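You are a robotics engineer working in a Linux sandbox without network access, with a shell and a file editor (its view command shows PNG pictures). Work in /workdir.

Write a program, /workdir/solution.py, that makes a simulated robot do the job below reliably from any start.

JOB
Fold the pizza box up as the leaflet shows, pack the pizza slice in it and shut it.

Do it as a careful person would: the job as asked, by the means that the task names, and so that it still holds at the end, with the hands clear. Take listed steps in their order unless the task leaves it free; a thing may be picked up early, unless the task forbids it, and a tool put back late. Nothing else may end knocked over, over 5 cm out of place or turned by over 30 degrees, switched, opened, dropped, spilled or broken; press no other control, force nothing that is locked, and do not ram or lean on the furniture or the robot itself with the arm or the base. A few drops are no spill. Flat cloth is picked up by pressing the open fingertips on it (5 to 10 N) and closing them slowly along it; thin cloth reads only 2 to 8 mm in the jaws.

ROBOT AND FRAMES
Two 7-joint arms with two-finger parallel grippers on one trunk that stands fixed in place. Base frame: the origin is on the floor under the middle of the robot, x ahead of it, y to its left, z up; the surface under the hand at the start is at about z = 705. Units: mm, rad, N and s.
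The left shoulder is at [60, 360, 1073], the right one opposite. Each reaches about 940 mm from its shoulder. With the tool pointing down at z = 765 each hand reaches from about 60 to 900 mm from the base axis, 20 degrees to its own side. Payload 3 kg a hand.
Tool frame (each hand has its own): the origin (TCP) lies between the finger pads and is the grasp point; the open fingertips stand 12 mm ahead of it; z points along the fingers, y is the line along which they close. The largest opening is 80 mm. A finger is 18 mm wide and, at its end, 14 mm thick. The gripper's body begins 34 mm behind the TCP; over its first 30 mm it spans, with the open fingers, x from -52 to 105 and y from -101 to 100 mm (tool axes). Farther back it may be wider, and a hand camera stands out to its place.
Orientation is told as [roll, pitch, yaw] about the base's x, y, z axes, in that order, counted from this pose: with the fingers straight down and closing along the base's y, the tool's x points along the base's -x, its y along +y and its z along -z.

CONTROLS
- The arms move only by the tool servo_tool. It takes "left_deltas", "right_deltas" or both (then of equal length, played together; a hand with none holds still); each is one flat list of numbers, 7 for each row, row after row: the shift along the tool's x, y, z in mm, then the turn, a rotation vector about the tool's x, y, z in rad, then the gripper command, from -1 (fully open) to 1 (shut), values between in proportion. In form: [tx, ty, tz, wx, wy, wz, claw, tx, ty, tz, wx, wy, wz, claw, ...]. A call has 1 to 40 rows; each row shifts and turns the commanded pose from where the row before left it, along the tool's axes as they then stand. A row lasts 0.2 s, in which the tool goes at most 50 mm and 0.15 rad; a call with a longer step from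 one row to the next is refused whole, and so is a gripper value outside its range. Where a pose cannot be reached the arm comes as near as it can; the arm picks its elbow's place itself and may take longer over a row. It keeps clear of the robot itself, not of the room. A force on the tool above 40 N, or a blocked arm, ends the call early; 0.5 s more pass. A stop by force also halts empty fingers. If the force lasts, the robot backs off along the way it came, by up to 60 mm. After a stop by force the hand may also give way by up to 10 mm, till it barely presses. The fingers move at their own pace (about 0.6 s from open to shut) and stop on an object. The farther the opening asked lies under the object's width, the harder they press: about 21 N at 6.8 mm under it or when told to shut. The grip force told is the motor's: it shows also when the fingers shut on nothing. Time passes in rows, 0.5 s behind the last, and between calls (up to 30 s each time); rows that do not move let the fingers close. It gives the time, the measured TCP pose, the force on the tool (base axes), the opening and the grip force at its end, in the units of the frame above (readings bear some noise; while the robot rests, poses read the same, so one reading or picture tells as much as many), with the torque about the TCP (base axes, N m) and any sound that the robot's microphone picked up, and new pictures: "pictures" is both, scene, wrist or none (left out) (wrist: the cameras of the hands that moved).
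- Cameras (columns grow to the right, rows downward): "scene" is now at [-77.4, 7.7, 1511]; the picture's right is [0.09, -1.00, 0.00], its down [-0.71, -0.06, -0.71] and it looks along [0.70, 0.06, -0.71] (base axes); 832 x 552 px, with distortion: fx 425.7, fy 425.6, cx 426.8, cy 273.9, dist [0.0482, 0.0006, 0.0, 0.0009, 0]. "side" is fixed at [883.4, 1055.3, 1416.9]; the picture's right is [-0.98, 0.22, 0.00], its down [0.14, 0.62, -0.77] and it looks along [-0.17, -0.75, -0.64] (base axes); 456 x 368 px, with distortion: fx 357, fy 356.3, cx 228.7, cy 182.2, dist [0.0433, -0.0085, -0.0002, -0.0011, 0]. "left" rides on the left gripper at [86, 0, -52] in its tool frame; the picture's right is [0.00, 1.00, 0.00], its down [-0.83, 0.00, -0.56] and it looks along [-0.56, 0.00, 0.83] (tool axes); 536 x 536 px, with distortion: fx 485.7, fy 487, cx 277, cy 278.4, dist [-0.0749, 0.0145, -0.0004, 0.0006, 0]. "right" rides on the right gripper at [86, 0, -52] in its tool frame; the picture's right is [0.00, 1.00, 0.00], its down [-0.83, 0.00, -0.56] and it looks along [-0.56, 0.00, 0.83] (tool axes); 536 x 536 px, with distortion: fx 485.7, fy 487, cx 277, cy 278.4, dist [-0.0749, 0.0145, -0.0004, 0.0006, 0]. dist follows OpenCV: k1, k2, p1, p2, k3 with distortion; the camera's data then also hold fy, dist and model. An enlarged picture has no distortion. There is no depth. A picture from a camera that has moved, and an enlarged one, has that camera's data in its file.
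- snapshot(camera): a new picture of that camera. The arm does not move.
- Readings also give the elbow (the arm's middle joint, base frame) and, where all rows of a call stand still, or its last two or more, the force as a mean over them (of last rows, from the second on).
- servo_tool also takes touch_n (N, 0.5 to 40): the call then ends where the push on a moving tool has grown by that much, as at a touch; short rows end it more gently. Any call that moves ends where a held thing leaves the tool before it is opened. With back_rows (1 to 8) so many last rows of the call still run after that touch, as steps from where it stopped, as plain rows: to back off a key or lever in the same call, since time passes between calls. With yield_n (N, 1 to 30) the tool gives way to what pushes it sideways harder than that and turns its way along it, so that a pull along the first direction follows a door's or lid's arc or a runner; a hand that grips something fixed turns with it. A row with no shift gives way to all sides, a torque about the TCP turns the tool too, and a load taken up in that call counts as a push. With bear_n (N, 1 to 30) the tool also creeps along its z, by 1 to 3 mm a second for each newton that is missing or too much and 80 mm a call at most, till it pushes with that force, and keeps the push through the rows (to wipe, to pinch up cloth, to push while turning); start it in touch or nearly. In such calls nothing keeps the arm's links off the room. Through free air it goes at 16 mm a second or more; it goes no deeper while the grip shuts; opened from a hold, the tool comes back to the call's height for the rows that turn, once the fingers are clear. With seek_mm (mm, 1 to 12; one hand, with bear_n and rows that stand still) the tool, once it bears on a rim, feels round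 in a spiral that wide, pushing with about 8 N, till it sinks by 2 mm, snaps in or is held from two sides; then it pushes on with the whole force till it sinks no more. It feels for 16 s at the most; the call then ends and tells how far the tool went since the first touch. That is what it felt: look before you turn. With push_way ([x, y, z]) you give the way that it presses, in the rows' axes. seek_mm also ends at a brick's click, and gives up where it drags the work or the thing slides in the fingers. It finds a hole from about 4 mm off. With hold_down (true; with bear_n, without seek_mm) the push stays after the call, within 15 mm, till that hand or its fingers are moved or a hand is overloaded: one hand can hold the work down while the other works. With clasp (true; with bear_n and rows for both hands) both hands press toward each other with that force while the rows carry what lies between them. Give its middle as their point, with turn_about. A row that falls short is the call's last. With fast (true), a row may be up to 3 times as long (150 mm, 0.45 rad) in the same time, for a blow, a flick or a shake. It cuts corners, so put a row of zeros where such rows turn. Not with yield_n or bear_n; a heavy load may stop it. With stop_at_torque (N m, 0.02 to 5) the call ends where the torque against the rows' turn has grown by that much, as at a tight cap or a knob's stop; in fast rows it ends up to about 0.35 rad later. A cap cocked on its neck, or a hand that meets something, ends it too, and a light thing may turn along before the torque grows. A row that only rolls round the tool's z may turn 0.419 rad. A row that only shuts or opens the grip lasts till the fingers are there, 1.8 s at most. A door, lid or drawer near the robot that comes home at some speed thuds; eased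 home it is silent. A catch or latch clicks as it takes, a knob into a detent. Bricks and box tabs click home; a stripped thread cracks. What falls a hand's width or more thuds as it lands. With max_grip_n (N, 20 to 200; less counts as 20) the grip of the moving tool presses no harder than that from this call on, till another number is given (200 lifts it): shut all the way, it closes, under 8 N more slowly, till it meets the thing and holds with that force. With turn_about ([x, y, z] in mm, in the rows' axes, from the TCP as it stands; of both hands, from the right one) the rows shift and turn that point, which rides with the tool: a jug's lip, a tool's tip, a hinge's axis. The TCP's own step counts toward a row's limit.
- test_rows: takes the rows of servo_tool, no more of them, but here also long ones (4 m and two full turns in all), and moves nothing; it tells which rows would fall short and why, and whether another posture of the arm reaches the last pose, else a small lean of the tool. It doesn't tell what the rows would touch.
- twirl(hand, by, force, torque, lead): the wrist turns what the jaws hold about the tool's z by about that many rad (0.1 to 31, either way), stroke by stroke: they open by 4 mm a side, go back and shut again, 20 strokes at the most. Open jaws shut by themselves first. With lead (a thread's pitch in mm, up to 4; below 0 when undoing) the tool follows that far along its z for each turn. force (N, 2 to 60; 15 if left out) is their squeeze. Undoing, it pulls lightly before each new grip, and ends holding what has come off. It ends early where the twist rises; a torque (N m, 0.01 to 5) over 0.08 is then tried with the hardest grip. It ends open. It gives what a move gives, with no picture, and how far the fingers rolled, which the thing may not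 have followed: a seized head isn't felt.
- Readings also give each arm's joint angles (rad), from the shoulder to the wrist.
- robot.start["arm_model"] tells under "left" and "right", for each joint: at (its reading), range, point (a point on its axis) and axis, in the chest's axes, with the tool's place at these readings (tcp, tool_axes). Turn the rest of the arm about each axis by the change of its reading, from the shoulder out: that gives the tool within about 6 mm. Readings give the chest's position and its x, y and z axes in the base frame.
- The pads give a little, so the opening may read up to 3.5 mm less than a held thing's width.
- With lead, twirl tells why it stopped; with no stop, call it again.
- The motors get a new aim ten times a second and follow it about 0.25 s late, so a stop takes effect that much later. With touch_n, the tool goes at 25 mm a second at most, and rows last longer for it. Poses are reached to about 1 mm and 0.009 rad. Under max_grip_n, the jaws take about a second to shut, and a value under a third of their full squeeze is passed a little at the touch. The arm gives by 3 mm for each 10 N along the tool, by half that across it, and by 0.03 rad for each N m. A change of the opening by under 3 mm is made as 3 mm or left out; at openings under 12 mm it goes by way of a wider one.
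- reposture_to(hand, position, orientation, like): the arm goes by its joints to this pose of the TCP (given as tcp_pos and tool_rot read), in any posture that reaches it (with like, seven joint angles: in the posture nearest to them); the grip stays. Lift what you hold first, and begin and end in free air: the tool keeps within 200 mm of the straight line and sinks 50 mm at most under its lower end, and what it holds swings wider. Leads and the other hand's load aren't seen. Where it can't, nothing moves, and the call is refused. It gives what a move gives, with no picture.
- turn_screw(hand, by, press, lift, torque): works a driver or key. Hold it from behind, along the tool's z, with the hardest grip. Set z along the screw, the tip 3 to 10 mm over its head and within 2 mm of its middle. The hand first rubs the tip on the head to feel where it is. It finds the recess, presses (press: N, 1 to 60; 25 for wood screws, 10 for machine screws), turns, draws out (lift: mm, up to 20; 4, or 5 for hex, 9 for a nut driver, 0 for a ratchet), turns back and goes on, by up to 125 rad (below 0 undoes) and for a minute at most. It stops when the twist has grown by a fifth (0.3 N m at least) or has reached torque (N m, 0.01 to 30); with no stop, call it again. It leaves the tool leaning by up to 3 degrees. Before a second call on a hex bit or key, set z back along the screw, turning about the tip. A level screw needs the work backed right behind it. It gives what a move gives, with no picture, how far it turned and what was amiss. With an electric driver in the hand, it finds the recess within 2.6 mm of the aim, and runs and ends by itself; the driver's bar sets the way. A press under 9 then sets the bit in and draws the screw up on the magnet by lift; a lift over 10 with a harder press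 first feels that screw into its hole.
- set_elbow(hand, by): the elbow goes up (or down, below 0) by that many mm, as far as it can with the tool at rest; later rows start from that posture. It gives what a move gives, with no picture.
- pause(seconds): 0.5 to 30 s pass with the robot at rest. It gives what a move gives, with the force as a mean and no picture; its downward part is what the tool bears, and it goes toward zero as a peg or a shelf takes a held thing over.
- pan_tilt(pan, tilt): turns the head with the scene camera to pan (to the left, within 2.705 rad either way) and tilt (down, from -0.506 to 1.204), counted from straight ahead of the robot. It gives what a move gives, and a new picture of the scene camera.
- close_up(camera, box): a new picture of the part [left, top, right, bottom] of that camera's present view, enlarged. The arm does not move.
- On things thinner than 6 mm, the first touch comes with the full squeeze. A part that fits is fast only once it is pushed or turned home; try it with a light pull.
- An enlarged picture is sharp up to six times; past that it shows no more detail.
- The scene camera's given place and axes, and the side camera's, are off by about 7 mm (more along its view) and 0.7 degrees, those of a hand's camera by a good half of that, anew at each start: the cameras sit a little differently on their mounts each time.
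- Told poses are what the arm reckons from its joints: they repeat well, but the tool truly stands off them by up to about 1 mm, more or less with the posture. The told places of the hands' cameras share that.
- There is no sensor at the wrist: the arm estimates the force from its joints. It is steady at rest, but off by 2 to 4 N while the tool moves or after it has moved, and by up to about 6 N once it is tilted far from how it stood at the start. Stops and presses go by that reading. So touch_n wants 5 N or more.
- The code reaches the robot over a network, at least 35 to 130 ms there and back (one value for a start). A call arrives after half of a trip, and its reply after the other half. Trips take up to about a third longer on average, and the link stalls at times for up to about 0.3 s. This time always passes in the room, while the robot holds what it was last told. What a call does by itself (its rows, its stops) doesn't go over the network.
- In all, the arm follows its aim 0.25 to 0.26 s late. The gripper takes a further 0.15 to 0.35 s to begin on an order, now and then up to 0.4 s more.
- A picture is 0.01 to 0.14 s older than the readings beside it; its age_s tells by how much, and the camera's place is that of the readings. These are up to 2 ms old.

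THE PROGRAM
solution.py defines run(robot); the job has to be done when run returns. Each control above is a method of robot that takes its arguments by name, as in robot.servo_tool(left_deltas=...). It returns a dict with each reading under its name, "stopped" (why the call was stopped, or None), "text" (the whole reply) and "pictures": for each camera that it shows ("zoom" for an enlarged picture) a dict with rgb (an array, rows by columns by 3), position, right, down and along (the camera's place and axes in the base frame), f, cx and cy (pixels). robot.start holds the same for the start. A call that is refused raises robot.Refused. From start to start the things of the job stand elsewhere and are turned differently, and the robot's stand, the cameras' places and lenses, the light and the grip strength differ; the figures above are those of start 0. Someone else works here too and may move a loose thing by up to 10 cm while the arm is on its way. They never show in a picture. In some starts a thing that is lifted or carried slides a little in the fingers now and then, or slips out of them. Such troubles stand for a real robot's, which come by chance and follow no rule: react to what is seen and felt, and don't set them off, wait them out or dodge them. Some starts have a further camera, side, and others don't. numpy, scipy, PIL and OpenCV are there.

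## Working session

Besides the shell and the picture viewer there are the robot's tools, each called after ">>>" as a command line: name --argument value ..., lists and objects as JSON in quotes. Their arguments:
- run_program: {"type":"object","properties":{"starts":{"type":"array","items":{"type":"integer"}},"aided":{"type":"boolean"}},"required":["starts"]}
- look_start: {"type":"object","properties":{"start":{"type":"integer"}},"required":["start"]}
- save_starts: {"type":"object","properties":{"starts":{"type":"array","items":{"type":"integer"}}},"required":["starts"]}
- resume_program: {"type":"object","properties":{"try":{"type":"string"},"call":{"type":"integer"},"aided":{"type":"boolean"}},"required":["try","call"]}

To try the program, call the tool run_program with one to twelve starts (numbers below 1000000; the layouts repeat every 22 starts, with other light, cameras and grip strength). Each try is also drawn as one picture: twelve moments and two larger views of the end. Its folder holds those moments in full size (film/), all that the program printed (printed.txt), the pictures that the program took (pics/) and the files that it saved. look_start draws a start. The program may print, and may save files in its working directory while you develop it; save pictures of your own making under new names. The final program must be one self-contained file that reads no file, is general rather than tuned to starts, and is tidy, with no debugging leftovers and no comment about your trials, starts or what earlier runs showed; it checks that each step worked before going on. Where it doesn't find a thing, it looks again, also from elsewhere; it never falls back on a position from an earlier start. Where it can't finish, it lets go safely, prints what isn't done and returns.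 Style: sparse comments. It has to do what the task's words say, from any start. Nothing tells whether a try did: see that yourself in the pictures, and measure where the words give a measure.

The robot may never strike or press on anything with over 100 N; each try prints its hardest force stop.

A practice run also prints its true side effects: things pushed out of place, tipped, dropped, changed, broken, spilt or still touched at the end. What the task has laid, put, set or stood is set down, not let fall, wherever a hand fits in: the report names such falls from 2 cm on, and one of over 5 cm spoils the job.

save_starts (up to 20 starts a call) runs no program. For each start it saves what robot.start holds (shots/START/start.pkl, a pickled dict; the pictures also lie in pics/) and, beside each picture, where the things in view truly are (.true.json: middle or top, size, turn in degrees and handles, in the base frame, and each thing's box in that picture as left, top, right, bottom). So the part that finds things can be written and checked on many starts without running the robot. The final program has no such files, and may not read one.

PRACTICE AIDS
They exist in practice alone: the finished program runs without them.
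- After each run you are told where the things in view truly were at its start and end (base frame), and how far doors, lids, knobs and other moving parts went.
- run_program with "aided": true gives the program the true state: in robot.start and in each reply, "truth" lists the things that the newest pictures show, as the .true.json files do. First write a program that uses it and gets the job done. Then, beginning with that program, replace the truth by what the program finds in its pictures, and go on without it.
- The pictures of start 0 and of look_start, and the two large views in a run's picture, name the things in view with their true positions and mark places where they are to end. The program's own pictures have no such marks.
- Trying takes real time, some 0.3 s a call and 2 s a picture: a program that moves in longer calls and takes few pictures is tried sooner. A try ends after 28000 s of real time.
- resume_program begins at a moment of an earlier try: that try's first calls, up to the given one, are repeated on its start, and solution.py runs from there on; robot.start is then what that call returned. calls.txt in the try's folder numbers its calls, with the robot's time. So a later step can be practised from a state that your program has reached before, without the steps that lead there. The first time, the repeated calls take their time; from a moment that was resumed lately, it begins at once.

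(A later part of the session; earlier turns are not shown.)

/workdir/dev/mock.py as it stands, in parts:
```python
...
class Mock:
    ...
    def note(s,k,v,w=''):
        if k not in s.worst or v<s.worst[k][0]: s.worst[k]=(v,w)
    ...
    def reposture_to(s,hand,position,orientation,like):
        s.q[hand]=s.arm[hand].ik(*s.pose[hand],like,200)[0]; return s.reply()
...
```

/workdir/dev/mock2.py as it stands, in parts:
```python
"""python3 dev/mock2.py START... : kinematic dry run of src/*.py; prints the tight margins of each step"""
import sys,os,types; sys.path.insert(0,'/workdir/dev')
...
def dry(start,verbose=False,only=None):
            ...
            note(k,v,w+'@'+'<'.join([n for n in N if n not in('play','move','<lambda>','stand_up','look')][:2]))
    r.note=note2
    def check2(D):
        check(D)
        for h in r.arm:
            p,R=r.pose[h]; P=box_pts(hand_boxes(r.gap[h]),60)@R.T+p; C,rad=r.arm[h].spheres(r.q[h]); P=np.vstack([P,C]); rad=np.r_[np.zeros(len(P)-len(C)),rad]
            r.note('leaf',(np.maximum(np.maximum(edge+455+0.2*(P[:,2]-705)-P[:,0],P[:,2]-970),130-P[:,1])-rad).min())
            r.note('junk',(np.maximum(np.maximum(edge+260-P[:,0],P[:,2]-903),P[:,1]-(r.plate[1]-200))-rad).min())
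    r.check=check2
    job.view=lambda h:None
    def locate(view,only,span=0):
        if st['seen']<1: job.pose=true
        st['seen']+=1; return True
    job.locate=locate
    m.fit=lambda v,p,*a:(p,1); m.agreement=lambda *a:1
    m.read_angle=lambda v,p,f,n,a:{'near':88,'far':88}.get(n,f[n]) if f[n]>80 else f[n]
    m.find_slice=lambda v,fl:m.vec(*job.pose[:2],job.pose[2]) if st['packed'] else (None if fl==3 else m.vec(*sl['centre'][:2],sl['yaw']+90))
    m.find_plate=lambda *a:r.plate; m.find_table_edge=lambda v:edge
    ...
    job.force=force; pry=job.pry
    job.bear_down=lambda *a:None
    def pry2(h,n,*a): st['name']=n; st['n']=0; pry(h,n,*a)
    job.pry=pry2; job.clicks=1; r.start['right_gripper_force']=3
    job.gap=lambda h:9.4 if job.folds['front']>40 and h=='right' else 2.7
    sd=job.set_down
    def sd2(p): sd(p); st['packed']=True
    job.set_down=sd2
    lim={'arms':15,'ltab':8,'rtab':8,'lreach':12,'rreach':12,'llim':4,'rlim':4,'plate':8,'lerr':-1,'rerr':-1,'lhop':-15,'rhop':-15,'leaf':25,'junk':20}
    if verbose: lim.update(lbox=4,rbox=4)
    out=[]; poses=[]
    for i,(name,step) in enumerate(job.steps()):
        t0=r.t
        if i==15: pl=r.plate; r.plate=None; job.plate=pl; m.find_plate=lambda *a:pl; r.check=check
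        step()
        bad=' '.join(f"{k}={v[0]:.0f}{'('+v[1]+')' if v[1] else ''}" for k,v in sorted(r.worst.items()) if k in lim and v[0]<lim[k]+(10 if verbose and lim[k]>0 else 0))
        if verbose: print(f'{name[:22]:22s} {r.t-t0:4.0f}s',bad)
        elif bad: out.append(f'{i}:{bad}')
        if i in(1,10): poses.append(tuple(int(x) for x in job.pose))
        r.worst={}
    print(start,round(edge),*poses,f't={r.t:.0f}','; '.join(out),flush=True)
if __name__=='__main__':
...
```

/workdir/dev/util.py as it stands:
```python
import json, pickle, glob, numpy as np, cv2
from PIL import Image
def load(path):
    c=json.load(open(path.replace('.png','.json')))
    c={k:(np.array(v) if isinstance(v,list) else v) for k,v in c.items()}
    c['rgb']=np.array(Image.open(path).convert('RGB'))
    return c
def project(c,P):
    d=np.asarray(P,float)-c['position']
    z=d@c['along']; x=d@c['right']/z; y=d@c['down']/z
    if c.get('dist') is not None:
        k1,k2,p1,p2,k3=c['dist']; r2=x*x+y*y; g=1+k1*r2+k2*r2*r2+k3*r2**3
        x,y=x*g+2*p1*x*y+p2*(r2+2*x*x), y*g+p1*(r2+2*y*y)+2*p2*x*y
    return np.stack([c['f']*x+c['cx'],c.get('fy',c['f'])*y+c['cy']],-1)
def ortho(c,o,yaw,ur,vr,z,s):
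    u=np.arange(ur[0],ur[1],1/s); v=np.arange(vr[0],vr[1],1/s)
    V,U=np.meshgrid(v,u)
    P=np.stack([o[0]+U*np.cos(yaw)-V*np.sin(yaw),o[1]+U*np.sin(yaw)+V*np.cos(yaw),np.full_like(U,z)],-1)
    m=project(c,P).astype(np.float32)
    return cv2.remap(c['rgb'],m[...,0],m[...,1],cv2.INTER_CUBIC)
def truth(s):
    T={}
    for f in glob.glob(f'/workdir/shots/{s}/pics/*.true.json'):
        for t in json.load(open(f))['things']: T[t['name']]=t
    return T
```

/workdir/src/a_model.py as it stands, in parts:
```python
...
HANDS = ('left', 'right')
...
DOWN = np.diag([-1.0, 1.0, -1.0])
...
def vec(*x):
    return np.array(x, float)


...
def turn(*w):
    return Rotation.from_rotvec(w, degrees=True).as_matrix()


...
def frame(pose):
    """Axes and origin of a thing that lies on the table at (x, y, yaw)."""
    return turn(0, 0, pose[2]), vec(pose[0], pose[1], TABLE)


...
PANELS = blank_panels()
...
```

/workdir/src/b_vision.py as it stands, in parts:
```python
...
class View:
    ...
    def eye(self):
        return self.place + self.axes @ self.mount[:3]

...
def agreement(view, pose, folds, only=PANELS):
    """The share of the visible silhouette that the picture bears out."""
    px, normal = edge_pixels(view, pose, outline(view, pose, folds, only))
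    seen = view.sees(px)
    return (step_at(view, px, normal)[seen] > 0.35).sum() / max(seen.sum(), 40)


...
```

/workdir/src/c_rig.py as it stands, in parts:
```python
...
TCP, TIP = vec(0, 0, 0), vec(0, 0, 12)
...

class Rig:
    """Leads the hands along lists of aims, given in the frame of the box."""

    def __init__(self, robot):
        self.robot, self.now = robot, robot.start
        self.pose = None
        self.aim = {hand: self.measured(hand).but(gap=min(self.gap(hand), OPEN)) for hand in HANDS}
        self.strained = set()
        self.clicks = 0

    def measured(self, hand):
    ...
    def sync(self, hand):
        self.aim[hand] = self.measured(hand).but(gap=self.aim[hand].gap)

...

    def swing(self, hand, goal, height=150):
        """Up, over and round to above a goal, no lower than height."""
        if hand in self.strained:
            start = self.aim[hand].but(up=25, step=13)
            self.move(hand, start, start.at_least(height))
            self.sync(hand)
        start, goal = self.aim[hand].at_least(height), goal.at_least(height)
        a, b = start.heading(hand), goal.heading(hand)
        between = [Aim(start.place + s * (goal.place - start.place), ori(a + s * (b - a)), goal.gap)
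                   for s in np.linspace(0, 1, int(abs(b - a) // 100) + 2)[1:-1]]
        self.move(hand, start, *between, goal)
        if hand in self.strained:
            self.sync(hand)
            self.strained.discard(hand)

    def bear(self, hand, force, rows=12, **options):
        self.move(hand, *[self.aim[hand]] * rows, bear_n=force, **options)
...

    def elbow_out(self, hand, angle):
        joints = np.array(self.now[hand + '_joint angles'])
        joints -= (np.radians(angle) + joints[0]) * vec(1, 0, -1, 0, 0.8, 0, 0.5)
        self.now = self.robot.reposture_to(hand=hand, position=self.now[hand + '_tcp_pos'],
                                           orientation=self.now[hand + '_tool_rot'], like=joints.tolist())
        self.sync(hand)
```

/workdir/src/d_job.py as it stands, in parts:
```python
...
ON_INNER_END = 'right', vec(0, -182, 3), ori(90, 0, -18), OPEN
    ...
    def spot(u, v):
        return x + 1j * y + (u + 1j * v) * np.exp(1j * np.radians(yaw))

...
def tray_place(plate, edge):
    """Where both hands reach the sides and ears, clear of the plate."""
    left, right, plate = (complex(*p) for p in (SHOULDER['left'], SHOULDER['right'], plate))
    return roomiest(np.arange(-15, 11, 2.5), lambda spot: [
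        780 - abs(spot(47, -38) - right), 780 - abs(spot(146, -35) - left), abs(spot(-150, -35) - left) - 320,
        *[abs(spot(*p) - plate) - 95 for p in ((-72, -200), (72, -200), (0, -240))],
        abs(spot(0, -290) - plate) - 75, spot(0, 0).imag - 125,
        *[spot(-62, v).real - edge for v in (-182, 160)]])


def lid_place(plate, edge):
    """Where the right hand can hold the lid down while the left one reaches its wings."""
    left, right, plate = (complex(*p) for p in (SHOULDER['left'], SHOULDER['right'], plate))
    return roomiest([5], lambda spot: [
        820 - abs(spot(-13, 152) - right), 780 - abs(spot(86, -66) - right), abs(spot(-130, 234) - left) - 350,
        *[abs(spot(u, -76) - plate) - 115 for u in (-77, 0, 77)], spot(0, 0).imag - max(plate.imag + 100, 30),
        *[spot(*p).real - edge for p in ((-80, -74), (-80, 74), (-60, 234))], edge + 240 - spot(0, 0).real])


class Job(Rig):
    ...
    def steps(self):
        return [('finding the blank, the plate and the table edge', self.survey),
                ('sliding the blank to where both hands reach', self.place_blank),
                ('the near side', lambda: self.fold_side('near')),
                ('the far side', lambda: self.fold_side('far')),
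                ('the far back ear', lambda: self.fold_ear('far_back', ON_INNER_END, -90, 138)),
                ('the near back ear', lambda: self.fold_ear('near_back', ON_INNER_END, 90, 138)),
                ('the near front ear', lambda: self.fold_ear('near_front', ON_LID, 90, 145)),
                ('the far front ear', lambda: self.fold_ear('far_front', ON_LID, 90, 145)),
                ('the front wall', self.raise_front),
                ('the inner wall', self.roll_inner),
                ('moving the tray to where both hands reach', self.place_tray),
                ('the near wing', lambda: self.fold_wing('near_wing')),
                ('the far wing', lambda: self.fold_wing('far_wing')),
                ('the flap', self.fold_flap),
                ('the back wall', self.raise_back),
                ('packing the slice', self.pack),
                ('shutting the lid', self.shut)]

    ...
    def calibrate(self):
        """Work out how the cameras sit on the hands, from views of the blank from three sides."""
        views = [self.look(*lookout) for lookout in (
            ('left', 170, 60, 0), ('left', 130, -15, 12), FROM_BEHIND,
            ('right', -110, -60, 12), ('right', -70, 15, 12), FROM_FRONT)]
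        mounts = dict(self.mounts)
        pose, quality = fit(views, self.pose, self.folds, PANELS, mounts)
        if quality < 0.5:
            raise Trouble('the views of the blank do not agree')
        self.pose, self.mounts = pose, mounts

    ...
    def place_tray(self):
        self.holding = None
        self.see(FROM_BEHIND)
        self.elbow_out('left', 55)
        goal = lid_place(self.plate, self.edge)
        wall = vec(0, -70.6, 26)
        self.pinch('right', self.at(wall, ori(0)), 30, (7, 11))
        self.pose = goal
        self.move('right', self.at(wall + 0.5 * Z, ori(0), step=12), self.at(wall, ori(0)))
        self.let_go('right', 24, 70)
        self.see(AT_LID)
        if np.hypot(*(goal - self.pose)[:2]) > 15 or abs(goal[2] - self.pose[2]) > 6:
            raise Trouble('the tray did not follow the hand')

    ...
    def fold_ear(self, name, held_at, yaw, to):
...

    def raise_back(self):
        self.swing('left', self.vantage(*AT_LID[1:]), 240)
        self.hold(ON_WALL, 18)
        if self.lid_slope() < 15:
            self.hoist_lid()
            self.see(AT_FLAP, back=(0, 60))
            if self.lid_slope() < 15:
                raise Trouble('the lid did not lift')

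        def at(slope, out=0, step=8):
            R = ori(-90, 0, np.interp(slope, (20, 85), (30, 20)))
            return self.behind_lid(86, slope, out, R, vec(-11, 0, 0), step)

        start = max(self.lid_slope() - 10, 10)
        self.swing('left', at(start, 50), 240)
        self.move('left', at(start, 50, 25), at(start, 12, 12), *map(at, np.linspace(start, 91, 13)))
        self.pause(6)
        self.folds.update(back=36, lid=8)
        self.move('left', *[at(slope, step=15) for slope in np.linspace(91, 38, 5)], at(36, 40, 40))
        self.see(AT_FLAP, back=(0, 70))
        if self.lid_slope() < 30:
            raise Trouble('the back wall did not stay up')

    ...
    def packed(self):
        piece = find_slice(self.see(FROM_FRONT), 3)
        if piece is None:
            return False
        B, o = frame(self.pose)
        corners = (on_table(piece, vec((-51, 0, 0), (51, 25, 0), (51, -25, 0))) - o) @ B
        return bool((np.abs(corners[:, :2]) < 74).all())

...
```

```bash
cd /workdir; python3 - <<'E'
s=open('src/c_rig.py').read()
a=s.index('    def elbow_out')
s=s[:a].rstrip()+'\n'
s=s.replace('''class Rig:''','''def elbow_motion(model, joints, hand):
    """How far the elbow is swung outward, and the joint motion that swings it on with the tool at rest."""
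    R, t, points, axes = np.eye(3), np.zeros(3), [], []
    for point, axis, change in zip(np.array(model['point']), np.array(model['axis']), joints - model['at']):
        points.append(R @ point + t)
        axes.append(R @ axis)
        Q = turn(*axis * np.degrees(change))
        R, t = R @ Q, t + R @ (point - Q @ point)
    points, axes = np.array(points), np.array(axes)
    line, elbow = points[4] - points[0], points[3] - points[0]
    line *= (-1 if hand == 'left' else 1) / np.linalg.norm(line)
    motion = np.linalg.svd(np.c_[np.cross(points, axes) / 300, axes].T)[2][-1]
    shift = motion[:3] @ np.cross(axes[:3], points[3] - points[:3])
    outward = np.cross(line, Z)
    swivel = np.degrees(np.arctan2(elbow @ outward, elbow @ np.cross(outward, line)))
    return swivel, motion * np.sign(shift @ np.cross(line, elbow))


class Rig:''')
s=s.replace('''    def swing(self, hand, goal, height=150):''','''    def keep_elbow(self, hand):
        """The arms do not avoid each other; with the elbows out, their forearms stay apart."""
        model, joints = self.robot.start['arm_model'][hand], np.array(self.now[hand + '_joint angles'])
        way = self.swivel[hand] - elbow_motion(model, joints, hand)[0]
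        if abs(way) < 12:
            return
        low, high = np.array(model['range']).T
        for _ in range(100):
            swivel, motion = elbow_motion(model, joints, hand)
            ahead = joints + 0.04 * np.sign(way) * motion
            if way * (self.swivel[hand] - swivel) < 0 or (ahead < low + 0.1).any() or (ahead > high - 0.1).any():
                break
            joints = ahead
        self.now = self.robot.reposture_to(hand=hand, position=self.now[hand + '_tcp_pos'],
                                           orientation=self.now[hand + '_tool_rot'], like=joints.tolist())
        self.sync(hand)

    def swing(self, hand, goal, height=150):''')
s=s.replace('''            self.strained.discard(hand)
''','''            self.strained.discard(hand)
        self.keep_elbow(hand)
''').replace("        self.clicks = 0\n","        self.swivel = {'left': 36, 'right': 25}\n        self.clicks = 0\n")
open('src/c_rig.py','w').write(s)
s=open('src/d_job.py').read()
s=s.replace("        self.elbow_out('left', 55)\n","")
s=s.replace('''    def raise_back(self):
''','''    def raise_back(self):
        self.swivel['right'] = 48
''').replace("self.fold_ear('near_back', ON_INNER_END, 90, 138)","self.fold_ear('near_back', ON_INNER_END, -90, 138)")
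open('src/d_job.py','w').write(s)
s=open('dev/mock2.py').read()
s=s.replace("    r.check=check2\n","""    r.check=check2; rep=r.reposture_to
    def rep2(hand,**k):
        q=r.q[hand]; x=rep(hand,**k); st['rep']=st.get('rep','')+hand[0]; r.t+=3
        mid=r.arm[hand].fk((q+r.q[hand])/2)[0]; r.note('dev',30-np.linalg.norm(mid-r.pose[hand][0])); return x
    r.reposture_to=rep2
    if not verbose: r.pts={}
""").replace("print(f'{name[:22]:22s} {r.t-t0:4.0f}s',bad)","print(f'{name[:22]:22s} {r.t-t0:4.0f}s',st.pop('rep',''),bad)").replace("'junk':20}","'junk':20,'dev':0}")
open('dev/mock2.py','w').write(s)
E
(python3 dev/mock2.py 0 > /tmp/m0 &  python3 dev/mock2.py 12 > /tmp/m1; wait); cat /tmp/m0 /tmp/m1
```

```text
finding the blank, the    4s r dev=-39(@keep_elbow<swing)
sliding the blank to w   60s lrlll dev=-38(@keep_elbow<swing) rlim=7(q7@swing<calibrate)
the near side            54s l 
the far side             53s ll 
the far back ear         31s  
the near back ear        28s  
the near front ear       32s  lbox=10(cam/flap@press<hold) ltab=13(@press<hold)
the far front ear        28s  lbox=10(cam/flap@swing<pinch) ltab=13(@swing<pinch) rlim=14(q7@fold_ear)
the front wall           77s r lbox=10(cam/flap@swing<pry) ltab=13(@swing<pry) rbox=8(body/inner@push<raise_front)
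the inner wall           36s rr dev=-16(@keep_elbow<swing) lbox=10(cam/flap@swing<roll_inner) ltab=13(@swing<roll_inner) rbox=-18(body/inner@roll_inner) rtab=18(@roll_inner)
moving the tray to whe   14s l rbox=10(body/front@pinch<place_tray)
the near wing            52s r arms=17(15-15@push<fold_wing) lbox=9(body/near_wing@push<fold_wing) rbox=8(cam/base@press<hold) rtab=11(@press<hold)
the far wing             46s l arms=17(15-15@push<fold_wing) lbox=9(body/far_wing@push<fold_wing) rbox=8(cam/base@swing<pry) rtab=11(@swing<pry)
the flap                 50s lll rbox=8(cam/base@swing<pry) rtab=11(@swing<pry)
the back wall            76s lrlll dev=-96(@keep_elbow<swing) lbox=1(body/flap@raise_back) ltab=17(@raise_back) rbox=8(cam/base@swing<raise_back) rtab=11(@swing<raise_back)
packing the slice        26s r rbox=6(body/front@set_down<pack)
shutting the lid         67s rlr lbox=-23(arm/flap@shut) llim=0(q1@shut) ltab=15(@shut)
0 480 (575, 190, -2) (600, 90, 5) t=734 
finding the blank, the    5s r dev=-13(@keep_elbow<swing)
sliding the blank to w   68s lrlllrr dev=-34(@keep_elbow<swing) rerr=-2(@swing<calibrate) rlim=0(q7@swing<calibrate)
the near side            54s l llim=11(q4@swing<see) plate=17(@press<hold)
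the far side             47s  leaf=33(@push<fold_side) llim=12(q1@push<fold_side) plate=17(@swing<pry)
the far back ear         31s  plate=14(@press<hold)
the near back ear        28s  plate=14(@swing<pinch)
the near front ear       32s  lbox=10(cam/flap@press<hold) ltab=13(@press<hold) plate=14(@swing<press)
the far front ear        28s  lbox=10(cam/flap@swing<pinch) ltab=13(@swing<pinch) rlim=0(q7@fold_ear)
the front wall           77s r lbox=10(cam/flap@swing<pry) ltab=13(@swing<pry) rbox=8(body/inner@push<raise_front) rreach=0(@raise_front)
the inner wall           33s r lbox=10(cam/flap@swing<roll_inner) ltab=13(@swing<roll_inner) rbox=-18(body/inner@roll_inner) rtab=18(@roll_inner)
moving the tray to whe   15s l rbox=10(body/near@place_tray)
the near wing            55s rl arms=17(15-15@push<fold_wing) lbox=9(body/near_wing@push<fold_wing) llim=13(q4@swing<push) rbox=8(cam/base@press<hold) rtab=11(@press<hold)
the far wing             43s  arms=17(15-15@push<fold_wing) lbox=9(body/far_wing@push<fold_wing) leaf=19(@push<fold_wing) rbox=8(cam/base@swing<pry) rtab=11(@swing<pry)
the flap                 50s lll rbox=8(cam/base@swing<pry) rtab=11(@swing<pry)
the back wall            76s lrlll dev=-14(@keep_elbow<swing) lbox=1(body/flap@raise_back) llim=11(q1@hoist_lid<raise_back) ltab=17(@raise_back) rbox=8(cam/base@swing<raise_back) rtab=11(@swing<raise_back)
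packing the slice        31s rrr rbox=6(body/front@set_down<pack)
shutting the lid         70s rlrl lbox=-23(arm/flap@shut) llim=0(q3@swing<shut) ltab=15(@shut)
12 355 (535, 255, -15) (570, 135, 5) t=742 
```

```bash
cd /workdir; python3 - <<'E'
s=open('src/c_rig.py').read()
a=s.index("        if abs(way) < 12:"); b=s.index("    def swing(")
s=s[:a]+'''        if -25 < way < 12:
            return
        low, high = np.array(model['range']).T
        path = []
        for _ in range(120):
            swivel, motion = elbow_motion(model, joints, hand)
            joints = joints + 0.04 * np.sign(way) * motion
            if way * (self.swivel[hand] - swivel) < 0 or (joints < low).any() or (joints > high).any():
                break
            path.append(joints)
        place = {'position': self.now[hand + '_tcp_pos'], 'orientation': self.now[hand + '_tool_rot']}
        for joints in path[::-20][::-1]:
            self.now = self.robot.reposture_to(hand=hand, like=joints.tolist(), **place)
            self.sync(hand)

'''+s[b:]
s=s.replace("{'left': 36, 'right': 25}","{'left': 36, 'right': 14}")
open('src/c_rig.py','w').write(s)
s=open('src/d_job.py').read()
s=s.replace("        self.swivel['right'] = 48\n","        self.swivel.update(left=20, right=50)\n")
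s=s.replace("        self.holding = None\n        if self.packed():","        self.holding = None\n        self.swivel['right'] = 30\n        if self.packed():")
s=s.replace("abs(spot(0, -290) - plate) - 75, spot(0, 0).imag - 125,","abs(spot(0, -290) - plate) - 75, spot(0, 0).imag - 125, 825 - abs(spot(0, 63) - right),")
s=s.replace("abs(spot(-130, 234) - left) - 350","abs(spot(-130, 234) - left) - 330").replace("edge + 240 - spot","edge + 210 - spot").replace("('right', -110, -60, 12)","('right', -110, -45, 12)")
open('src/d_job.py','w').write(s)
s=open('dev/mock2.py').read()
s=s.replace("f't={r.t:.0f}'","f't={r.t:.0f}',len(st.get('rep',''))")
open('dev/mock2.py','w').write(s)
E
time (python3 dev/mock2.py 0 2 4 5 6 8 10 > /tmp/m0 &  python3 dev/mock2.py 12 13 14 16 17 18 20 > /tmp/m1; wait); cat /tmp/m0 /tmp/m1 | cut -c1-600
```

```text
0 480 (570, 185, 0) (600, 90, 5) t=745 31 16:llim=0(q3@swing<shut)
2 467 (570, 170, 0) (600, 75, 5) t=730 26 3:llim=2(q1@push<fold_side); 14:llim=0(q1@hoist_lid<raise_back); 16:llim=0(q3@swing<shut)
4 400 (530, 180, 0) (570, 80, 5) t=776 40 16:llim=0(q3@swing<shut)
5 425 (520, 230, 0) (565, 130, 5) t=761 36 16:llim=0(q1@swing<shut)
6 535 (615, 155, 0) (640, 65, 5) t=740 29 3:lerr=-4(@push<fold_side) llim=0(q1@swing<pry); 4:llim=0(q1@fold_ear); 14:llim=0(q1@hoist_lid<raise_back); 16:llim=0(q1@shut)
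8 380 (520, 180, 0) (560, 75, 5) t=770 39 16:llim=0(q3@swing<shut)
10 363 (520, 235, -10) (555, 135, 5) t=773 40 1:rlim=3(q7@swing<calibrate); 4:plate=7(@press<hold); 5:plate=7(@swing<pinch); 6:plate=7(@swing<press); 16:llim=0(q3@swing<shut)
12 355 (520, 240, -12) (550, 140, 5) t=759 35 1:rlim=0(q7@swing<calibrate); 14:llim=0(q1@hoist_lid<raise_back); 16:llim=0(q3@swing<shut)
13 378 (525, 180, 0) (560, 75, 5) t=756 34 14:llim=0(q1@hoist_lid<raise_back); 16:llim=0(q3@swing<shut)
14 394 (525, 185, 0) (570, 80, 5) t=758 35 14:llim=0(q1@hoist_lid<raise_back); 16:llim=0(q3@swing<shut)
16 446 (550, 190, -2) (585, 90, 5) t=745 31 16:llim=0(q3@swing<shut)
17 568 (635, 150, -2) (655, 65, 5) t=737 28 3:lreach=11(@push<fold_side); 4:plate=6(@press<hold); 5:plate=6(@swing<pinch); 6:plate=6(@swing<press)
18 502 (595, 155, 0) (625, 60, 5) t=744 30 14:llim=0(q1@raise_back); 16:llim=0(q1@shut)
20 433 (550, 170, 0) (585, 75, 5) t=769 38 16:llim=0(q3@swing<shut)
real	1m24.229s
user	2m42.528s
sys	0m0.301s
```

```bash
cd /workdir; python3 - <<'E'
s=open('src/c_rig.py').read()
s=s.replace("        if -25 < way < 12:\n            return\n","        if -25 < way < 12 or joints[1] < 0.2:  # drawn in, the shoulder would turn the wrong way round\n            return\n")
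open('src/c_rig.py','w').write(s)
s=open('dev/mock2.py').read()
s=s.replace("        for h in r.arm:\n            p,R=r.pose[h]; P=box","        for h in r.arm:\n            r.note(h[0]+'q13',2.1-np.abs(r.q[h][[0,2]]).max())\n            p,R=r.pose[h]; P=box").replace("'dev':0}","'dev':0,'lq13':0,'rq13':0}")
open('dev/mock2.py','w').write(s)
E
time (python3 dev/mock2.py 0 2 4 5 6 8 10 > /tmp/m0 &  python3 dev/mock2.py 12 13 14 16 17 18 20 > /tmp/m1; wait); cat /tmp/m0 /tmp/m1 | cut -c1-600
```

```text
0 480 (570, 185, 0) (600, 90, 5) t=706 18 1:lq13=-0(@swing<calibrate)
2 467 (570, 170, 0) (600, 75, 5) t=709 19 1:lq13=-0(@swing<calibrate)
4 400 (530, 180, 0) (570, 80, 5) t=734 26 1:lq13=-0(@swing<calibrate)
5 425 (520, 230, 0) (565, 130, 5) t=716 21 1:lq13=-0(@swing<calibrate)
6 535 (615, 155, 0) (640, 65, 5) t=695 14 
8 380 (520, 180, 0) (560, 75, 5) t=734 27 1:lq13=-0(@swing<calibrate)
10 363 (520, 235, -10) (555, 135, 5) t=731 26 1:lq13=-0(@swing<calibrate); 4:plate=7(@press<hold); 5:plate=7(@swing<pinch); 6:plate=7(@swing<press)
12 355 (520, 240, -12) (550, 140, 5) t=699 15 14:lq13=-0(@swing<press)
13 378 (525, 180, 0) (560, 75, 5) t=705 17 
14 394 (525, 185, 0) (570, 80, 5) t=716 21 
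16 446 (550, 190, -2) (585, 90, 5) t=712 20 1:lq13=-0(@swing<calibrate)
17 568 (635, 150, -2) (655, 65, 5) t=689 12 3:lreach=11(@push<fold_side); 4:plate=6(@press<hold); 5:plate=6(@swing<pinch); 6:plate=6(@swing<press); 7:rreach=12(@fold_ear)
18 502 (595, 155, 0) (625, 60, 5) t=696 14 
20 433 (550, 170, 0) (585, 75, 5) t=727 24 1:lq13=-0(@swing<calibrate)
real	1m32.146s
user	2m48.876s
sys	0m0.310s
```

```bash
cd /workdir; cat > src/dbg.py <<'E'


# ================================================================ test only
import pickle, sys
np.set_printoptions(suppress=True)
TRUE={'left side':'near','right side':'far','left front ear':'near_front','left back ear':'near_back','right front ear':'far_front','right back ear':'far_back','front wall':'front','wall top':'top','inner wall':'inner','back wall':'back','lid':'lid','lid flap':'flap','left lid wing':'near_wing','right lid wing':'far_wing'}
OPT=dict(last=99,fix=False,trace=(9,16),state=None)
def true_state(r):
    T={t['name']:t for t in r.get('truth') or []}; a={TRUE[n[10:]]:t['now'] for n,t in T.items() if n[10:] in TRUE and 'now' in t}
    P=[(vec(*PANELS[TRUE[n[10:]]][1]),vec(*t['pivot'][:2])) for n,t in T.items() if n[10:] in TRUE and (TRUE[n[10:]] in('near','far','front','back') or (TRUE[n[10:]] in('lid','flap') and abs(a.get('back',99))+abs(a.get('lid',99))<5))]
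    pose=None
    if 'pizza box' in T: P.append((vec(0,0),vec(*T['pizza box']['centre'][:2])))
    if len(P)>1:
        X,Y=np.array([p[0] for p in P]),np.array([p[1] for p in P]); x,y=X-X.mean(0),Y-Y.mean(0)
        w=np.degrees(np.arctan2((x[:,0]*y[:,1]-x[:,1]*y[:,0]).sum(),(x*y).sum())); pose=vec(*Y.mean(0)-turn(0,0,w)[:2,:2]@X.mean(0),w)
    return T,a,pose
def f1(x): return ','.join(f'{v:.1f}' for v in x)
class Proxy:
    def __init__(s,r): s.r=r; s.start=r.start; s.Refused=r.Refused; s.n=0; s.log=open('log.txt','w'); s.tr=open('trace.txt','w'); s.trace=False; s.said={}
    def note(s,*x): print(*x,file=s.tr,flush=True)
    def __getattr__(s,name):
        def call(**k):
            if s.trace and name=='servo_tool': k['pictures']='both'
            r=getattr(s.r,name)(**k); s.n+=1; s.log.write(r['text']+'\n\n'); s.log.flush()
            f=sys._getframe(1); N=[]
            while f:
                if f.f_code.co_name not in('play','move','<lambda>','attempt','run','<module>','main'): N.append(f.f_code.co_name)
                f=f.f_back
            ex=' | '.join(l for l in r['text'].split('\n') if not l.startswith(('t:','left','right_','right joints','chest','head','stops so')))
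            T,a,p=true_state(r); new={n:v for n,v in a.items() if abs(v-s.said.get(n,0))>1.5}; s.said.update(new)
            hs=[h for h in HANDS if h+'_deltas' in k] ; j=s.job
            s.note(s.n,r['t'],name[:4],'<'.join(N[:2]),*[f"{h[0]} tip {f1(frame(j.pose)[0].T@(vec(*r[h+'_tcp_pos'])+Rotation.from_euler('xyz',r[h+'_tool_rot']).as_matrix()@DOWN@TIP-frame(j.pose)[1]))} F {f1(frame(j.pose)[0].T@r[h+'_contact_force'])} g {r[h+'_finger_gap']}" for h in hs],*[f'{n}={v:.0f}' for n,v in new.items()],'' if p is None else '@'+f1(p),'!'+ex[:150] if ex.strip() and name!='snapshot' else '')
            return r
        return call
class Job(Job):
    def __init__(s,robot):
        robot=Proxy(robot); robot.job=s; super().__init__(robot); s.k=0
        if OPT['state']:
            s.__dict__.update(eval(OPT['state'],dict(array=np.array,np=np))); s.holding=globals().get(s.holding or ''); s.strained=set(HANDS); s.last_look=None
    def steps(s):
        def wrap(i,f):
            def g():
                s.robot.trace=i in OPT['trace']; print(f'\n[{i}]',end=' '); s.robot.note('STEP',i)
                st={k:getattr(s,k) for k in('pose','mounts','folds','sure','plate','edge','swivel','clicks')}; st['holding']=next((k for k,v in globals().items() if v is s.holding and v is not None),None); st['first']=i
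                print(i,s.robot.n,s.now['t'],repr(st).replace('\n',''),file=open('states.txt','a'))
                f()
            return g
        return [(n,wrap(i,f)) for i,(n,f) in enumerate(super().steps())][getattr(s,'first',0):OPT['last']+1]
    def view(s,hand):
        v=super().view(hand); s.k+=1; T,a,p=true_state(s.now)
        pickle.dump(dict(pic=s.now['pictures'][hand],hand=hand,mount=s.mounts[hand],pose=s.pose,folds=dict(s.folds),sure=set(s.sure),look=s.last_look,T=T,a=a,p=p,by=sys._getframe(2).f_code.co_name,n=s.robot.n),open(f'v{s.robot.n:03d}.pkl','wb'))
        return v
    def off(s,p): return f1([*(frame(p)[0].T[:2,:2]@(s.pose-p)[:2]),s.pose[2]-p[2]]) if p is not None else '?'
    def see(s,lookout,**ranges):
        v=super().see(lookout,**ranges); T,a,p=true_state(s.now)
        txt=' '.join(f"{n}={s.folds[n]:.0f}/{a.get(n,-99)+(a.get('inner',0) if n=='top' else 0):.0f}" for n in ranges)+f' ({s.off(p)} q{agreement(v,s.pose,s.folds,s.sure):.2f})'
        print(txt,end=' '); s.robot.note('  SEE',txt)
        if OPT['fix']:
            for n in ranges:
                t=a.get(n,s.folds[n])+(a.get('inner',0) if n=='top' else 0)
                if abs(t-s.folds[n])>4: s.folds[n]=t
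            if p is not None and s.mounts['left'].any() and (np.hypot(*(s.pose-p)[:2])>3.5 or abs(s.pose[2]-p[2])>1.2): s.pose=p
        return v
    def survey(s):
        super().survey(); T=true_state(s.now)[0]; print('edge',round(s.edge),'plate',s.plate.round(),T.get('pizza plate',{}).get('centre'),end=' ')
    def calibrate(s):
        super().calibrate(); print('cal',s.off(true_state(s.now)[2]),'at',s.pose.round(),end=' '); s.robot.note(s.mounts)
E
(cat src/dbg.py; echo "OPT.update(last=1)") > src/t.py; src/mk t
```

```text
(no output)
```

>>> run_program --starts '[44,47,48,49,50,52,54,56,58,61,62,64]' --aided true

```text
start 44: the program crashed; ended at 0 s after 1 calls; force stops 0; side effects: none; picture: runs/044_start44/film.png
truly, at the start (base frame, mm): pizza box middle [685.0, 222.0, 706.0], turned 1.0 degrees; pizza slice middle [682.0, -125.0, 726.0], turned -88.0 degrees; pizza box inside top [685.0, 224.0, 708.0], turned 1.0 degrees; pizza plate middle [687.0, -125.0, 714.0], turned -88.0 degrees; pizza box left side middle [579.0, 221.0, 706.0], turned to -0.0 degrees (shut 90.0, open 0.0); pizza box left back ear middle [578.0, 321.0, 706.0], turned to 0.0 degrees (shut 90.0, open 0.0); pizza box left front ear middle [581.0, 120.0, 706.0], turned to -0.0 degrees (shut 90.0, open 0.0); pizza box left lid wing middle [588.0, 426.0, 706.0], turned to 0.0 degrees (shut 90.0, open 0.0); pizza box inner wall middle [688.0, 53.0, 706.0], turned to -0.0 degrees (shut 90.0, open 0.0); pizza box back wall middle [684.0, 326.0, 706.0], turned to -0.0 degrees (shut 90.0, open 0.0); pizza box wall top middle [687.0, 85.0, 706.0], turned to -0.0 degrees (shut 90.0, open 0.0); pizza box front wall middle [687.0, 118.0, 706.0], turned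 to -0.0 degrees (shut 90.0, open 0.0); pizza box lid middle [682.0, 424.0, 706.0], turned to 0.0 degrees (shut 90.0, open 0.0); coffee mill crank middle [840.0, -487.0, 903.0], turned to 0.0 degrees (shut 0.0, open 360.0); coffee mill drawer middle [818.0, -420.0, 737.0], slid to 0.0 (shut 0.0, open 75.0); coffee mill middle [840.0, -420.0, 788.0], turned -90.0 degrees
truly, at the end (base frame, mm): pizza box middle [685.0, 222.0, 706.0], turned 1.0 degrees; pizza slice middle [682.0, -125.0, 726.0], turned -88.0 degrees; pizza box inside top [685.0, 224.0, 708.0], turned 1.0 degrees; pizza plate middle [687.0, -125.0, 714.0], turned -88.0 degrees; pizza box left side middle [579.0, 221.0, 706.0], turned to -0.0 degrees (shut 90.0, open 0.0); pizza box left back ear middle [578.0, 321.0, 706.0], turned to 0.0 degrees (shut 90.0, open 0.0); pizza box left front ear middle [581.0, 120.0, 706.0], turned to -0.0 degrees (shut 90.0, open 0.0); pizza box left lid wing middle [588.0, 426.0, 706.0], turned to 0.0 degrees (shut 90.0, open 0.0); pizza box inner wall middle [688.0, 53.0, 706.0], turned to -0.0 degrees (shut 90.0, open 0.0); pizza box back wall middle [684.0, 326.0, 706.0], turned to -0.0 degrees (shut 90.0, open 0.0); pizza box wall top middle [687.0, 85.0, 706.0], turned to -0.0 degrees (shut 90.0, open 0.0); pizza box front wall middle [687.0, 118.0, 706.0], turned to -0.0 degrees (shut 90.0, open 0.0); pizza box lid middle [682.0, 424.0, 706.0], turned to 0.0 degrees (shut 90.0, open 0.0); coffee mill crank middle [840.0, -487.0, 903.0], turned to 0.0 degrees (shut 0.0, open 360.0); coffee mill drawer middle [818.0, -420.0, 737.0], slid to 0.0 (shut 0.0, open 75.0); coffee mill middle [840.0, -420.0, 788.0], turned -90.0 degrees
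truly, parts that move: pizza box left side turns from 90 (shut) to 0 (open) degrees: -0 at the start, -0 to -0 on the way, -0 at the end; pizza box left back ear turns from 90 (shut) to 0 (open) degrees: 0 at the start, 0 to 0 on the way, 0 at the end; pizza box left front ear turns from 90 (shut) to 0 (open) degrees: -0 at the start, -0 to -0 on the way, -0 at the end; pizza box left lid wing turns from 90 (shut) to 0 (open) degrees: 0 at the start, 0 to 0 on the way, 0 at the end; pizza box inner wall turns from 90 (shut) to 0 (open) degrees: -0 at the start, -0 to -0 on the way, -0 at the end; pizza box back wall turns from 90 (shut) to 0 (open) degrees: -0 at the start, -0 to -0 on the way, -0 at the end; pizza box wall top turns from 90 (shut) to 0 (open) degrees: -0 at the start, -0 to -0 on the way, -0 at the end; pizza box front wall turns from 90 (shut) to 0 (open) degrees: -0 at the start, -0 to -0 on the way, -0 at the end

[0] Traceback (most recent call last):
  File "<frozen runpy>", line 203, in _run_module_as_main
  File "<frozen runpy>", line 88, in _run_code
  File "solution.py", line 1041, in run
    if not attempt(job, step):
           ~~~~~~~^^^^^^^^^^^
  File "solution.py", line 1030, in attempt
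    step()
    ~~~~^^
  File "solution.py", line 1094, in g
    f()
    ~^^
  File "solution.py", line 1113, in survey
    super().survey(); T=true_state(s.now)[0]; print('edge',round(s.edge),'plate',s.plate.round(),T.get('pizza plate',{}).get('centre'),end=' ')
    ~~~~~~~~~~~~~~^^
  File "solution.py", line 618, in survey
    if not self.locate(self.view('left'), PANELS, 170):
                       ~~~~~~~~~^^^^^^^^
  File "solution.py", line 1098, in view
    v=super().view(hand); s.k+=1; T,a,p=true_state(s.now)
  File "solution.py", line 580, in view
    self.now = self.robot.snapshot(camera=hand)
               ~~~~~~~~~~~~~~~~~~~^^^^^^^^^^^^^
  File "solution.py", line 1080, in call
    s.note(s.n,r['t'],name[:4],'<'.join(N[:2]),*[f"{h[0]} tip {f1(frame(j.pose)[0].T@(vec(*r[h+'_tcp_pos'])+Rotation.from_euler('xyz',r[h+'_tool_rot']).as_matrix()@DOWN@TIP-frame(j.pose)[1]))} F {f1(frame(j.pose)[0].T@r[h+'_contact_force'])} g {r[h+'_finger_gap']}" for h in hs],*[f'{n}={v:.0f}' for n,v in new.items()],'' if p is None else '@'+f1(p),'!'+ex[:150] if ex.strip() and name!='snapshot' else '')
               ~^^^^^
KeyError: 't'

start 47: the program crashed; ended at 0 s after 1 calls; force stops 0; side effects: none; picture: runs/044_start47/film.png
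truly, at the start (base frame, mm): pizza box middle [635.0, 185.0, 706.0], turned -18.0 degrees; pizza slice middle [632.0, -128.0, 726.0], turned -89.0 degrees; pizza box inside top [636.0, 186.0, 708.0], turned -18.0 degrees; pizza plate middle [637.0, -128.0, 714.0], turned -89.0 degrees; pizza box left side middle [534.0, 217.0, 706.0], turned to -0.0 degrees (shut 90.0, open 0.0); pizza box left back ear middle [565.0, 312.0, 706.0], turned to 0.0 degrees (shut 90.0, open 0.0); pizza box left front ear middle [504.0, 121.0, 706.0], turned to -0.0 degrees (shut 90.0, open 0.0); pizza box inner wall middle [584.0, 23.0, 706.0], turned to -0.0 degrees (shut 90.0, open 0.0); pizza box back wall middle [667.0, 283.0, 706.0], turned to -0.0 degrees (shut 90.0, open 0.0); pizza box left lid wing middle [608.0, 409.0, 706.0], turned to 0.0 degrees (shut 90.0, open 0.0); pizza box wall top middle [594.0, 54.0, 706.0], turned to -0.0 degrees (shut 90.0, open 0.0); pizza box front wall middle [604.0, 86.0, 706.0], turned to -0.0 degrees (shut 90.0, open 0.0); pizza box lid middle [697.0, 377.0, 706.0], turned to 0.0 degrees (shut 90.0, open 0.0); pizza box right front ear middle [706.0, 57.0, 706.0], turned to -0.0 degrees (shut 90.0, open 0.0); coffee mill crank middle [790.0, -487.0, 903.0], turned to 0.0 degrees (shut 0.0, open 360.0); pizza box right side middle [736.0, 152.0, 706.0], turned to -0.0 degrees (shut 90.0, open 0.0)
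truly, at the end (base frame, mm): pizza box middle [635.0, 185.0, 706.0], turned -18.0 degrees; pizza slice middle [632.0, -128.0, 726.0], turned -89.0 degrees; pizza box inside top [636.0, 186.0, 708.0], turned -18.0 degrees; pizza plate middle [637.0, -128.0, 714.0], turned -89.0 degrees; pizza box left side middle [534.0, 217.0, 706.0], turned to -0.0 degrees (shut 90.0, open 0.0); pizza box left back ear middle [565.0, 312.0, 706.0], turned to 0.0 degrees (shut 90.0, open 0.0); pizza box left front ear middle [504.0, 121.0, 706.0], turned to -0.0 degrees (shut 90.0, open 0.0); pizza box inner wall middle [584.0, 23.0, 706.0], turned to -0.0 degrees (shut 90.0, open 0.0); pizza box back wall middle [667.0, 283.0, 706.0], turned to -0.0 degrees (shut 90.0, open 0.0); pizza box left lid wing middle [608.0, 409.0, 706.0], turned to 0.0 degrees (shut 90.0, open 0.0); pizza box wall top middle [594.0, 54.0, 706.0], turned to -0.0 degrees (shut 90.0, open 0.0); pizza box front wall middle [604.0, 86.0, 706.0], turned to -0.0 degrees (shut 90.0, open 0.0); pizza box lid middle [697.0, 377.0, 706.0], turned to 0.0 degrees (shut 90.0, open 0.0); pizza box right front ear middle [706.0, 57.0, 706.0], turned to -0.0 degrees (shut 90.0, open 0.0); coffee mill crank middle [790.0, -487.0, 903.0], turned to 0.0 degrees (shut 0.0, open 360.0); pizza box right side middle [736.0, 152.0, 706.0], turned to -0.0 degrees (shut 90.0, open 0.0)
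truly, parts that move: pizza box left side turns from 90 (shut) to 0 (open) degrees: -0 at the start, -0 to -0 on the way, -0 at the end; pizza box left back ear turns from 90 (shut) to 0 (open) degrees: 0 at the start, 0 to 0 on the way, 0 at the end; pizza box left front ear turns from 90 (shut) to 0 (open) degrees: -0 at the start, -0 to -0 on the way, -0 at the end; pizza box inner wall turns from 90 (shut) to 0 (open) degrees: -0 at the start, -0 to -0 on the way, -0 at the end; pizza box back wall turns from 90 (shut) to 0 (open) degrees: -0 at the start, -0 to -0 on the way, -0 at the end; pizza box left lid wing turns from 90 (shut) to 0 (open) degrees: 0 at the start, 0 to 0 on the way, 0 at the end; pizza box wall top turns from 90 (shut) to 0 (open) degrees: -0 at the start, -0 to -0 on the way, -0 at the end; pizza box front wall turns from 90 (shut) to 0 (open) degrees: -0 at the start, -0 to -0 on the way, -0 at the end

[0] Traceback (most recent call last):
  File "<frozen runpy>", line 203, in _run_module_as_main
  File "<frozen runpy>", line 88, in _run_code
  File "solution.py", line 1041, in run
    if not attempt(job, step):
           ~~~~~~~^^^^^^^^^^^
  File "solution.py", line 1030, in attempt
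    step()
    ~~~~^^
  File "solution.py", line 1094, in g
    f()
    ~^^
  File "solution.py", line 1113, in survey
    super().survey(); T=true_state(s.now)[0]; print('edge',round(s.edge),'plate',s.plate.round(),T.get('pizza plate',{}).get('centre'),end=' ')
    ~~~~~~~~~~~~~~^^
  File "solution.py", line 618, in survey
    if not self.locate(self.view('left'), PANELS, 170):
                       ~~~~~~~~~^^^^^^^^
  File "solution.py", line 1098, in view
    v=super().view(hand); s.k+=1; T,a,p=true_state(s.now)
  File "solution.py", line 580, in view
    self.now = self.robot.snapshot(camera=hand)
               ~~~~~~~~~~~~~~~~~~~^^^^^^^^^^^^^
  File "solution.py", line 1080, in call
    s.note(s.n,r['t'],name[:4],'<'.join(N[:2]),*[f"{h[0]} tip {f1(frame(j.pose)[0].T@(vec(*r[h+'_tcp_pos'])+Rotation.from_euler('xyz',r[h+'_tool_rot']).as_matrix()@DOWN@TIP-frame(j.pose)[1]))} F {f1(frame(j.pose)[0].T@r[h+'_contact_force'])} g {r[h+'_finger_gap']}" for h in hs],*[f'{n}={v:.0f}' for n,v in new.items()],'' if p is None else '@'+f1(p),'!'+ex[:150] if ex.strip() and name!='snapshot' else '')
               ~^^^^^
KeyError: 't'

start 48: the program crashed; ended at 0 s after 1 calls; force stops 0; side effects: none; picture: runs/044_start48/film.png
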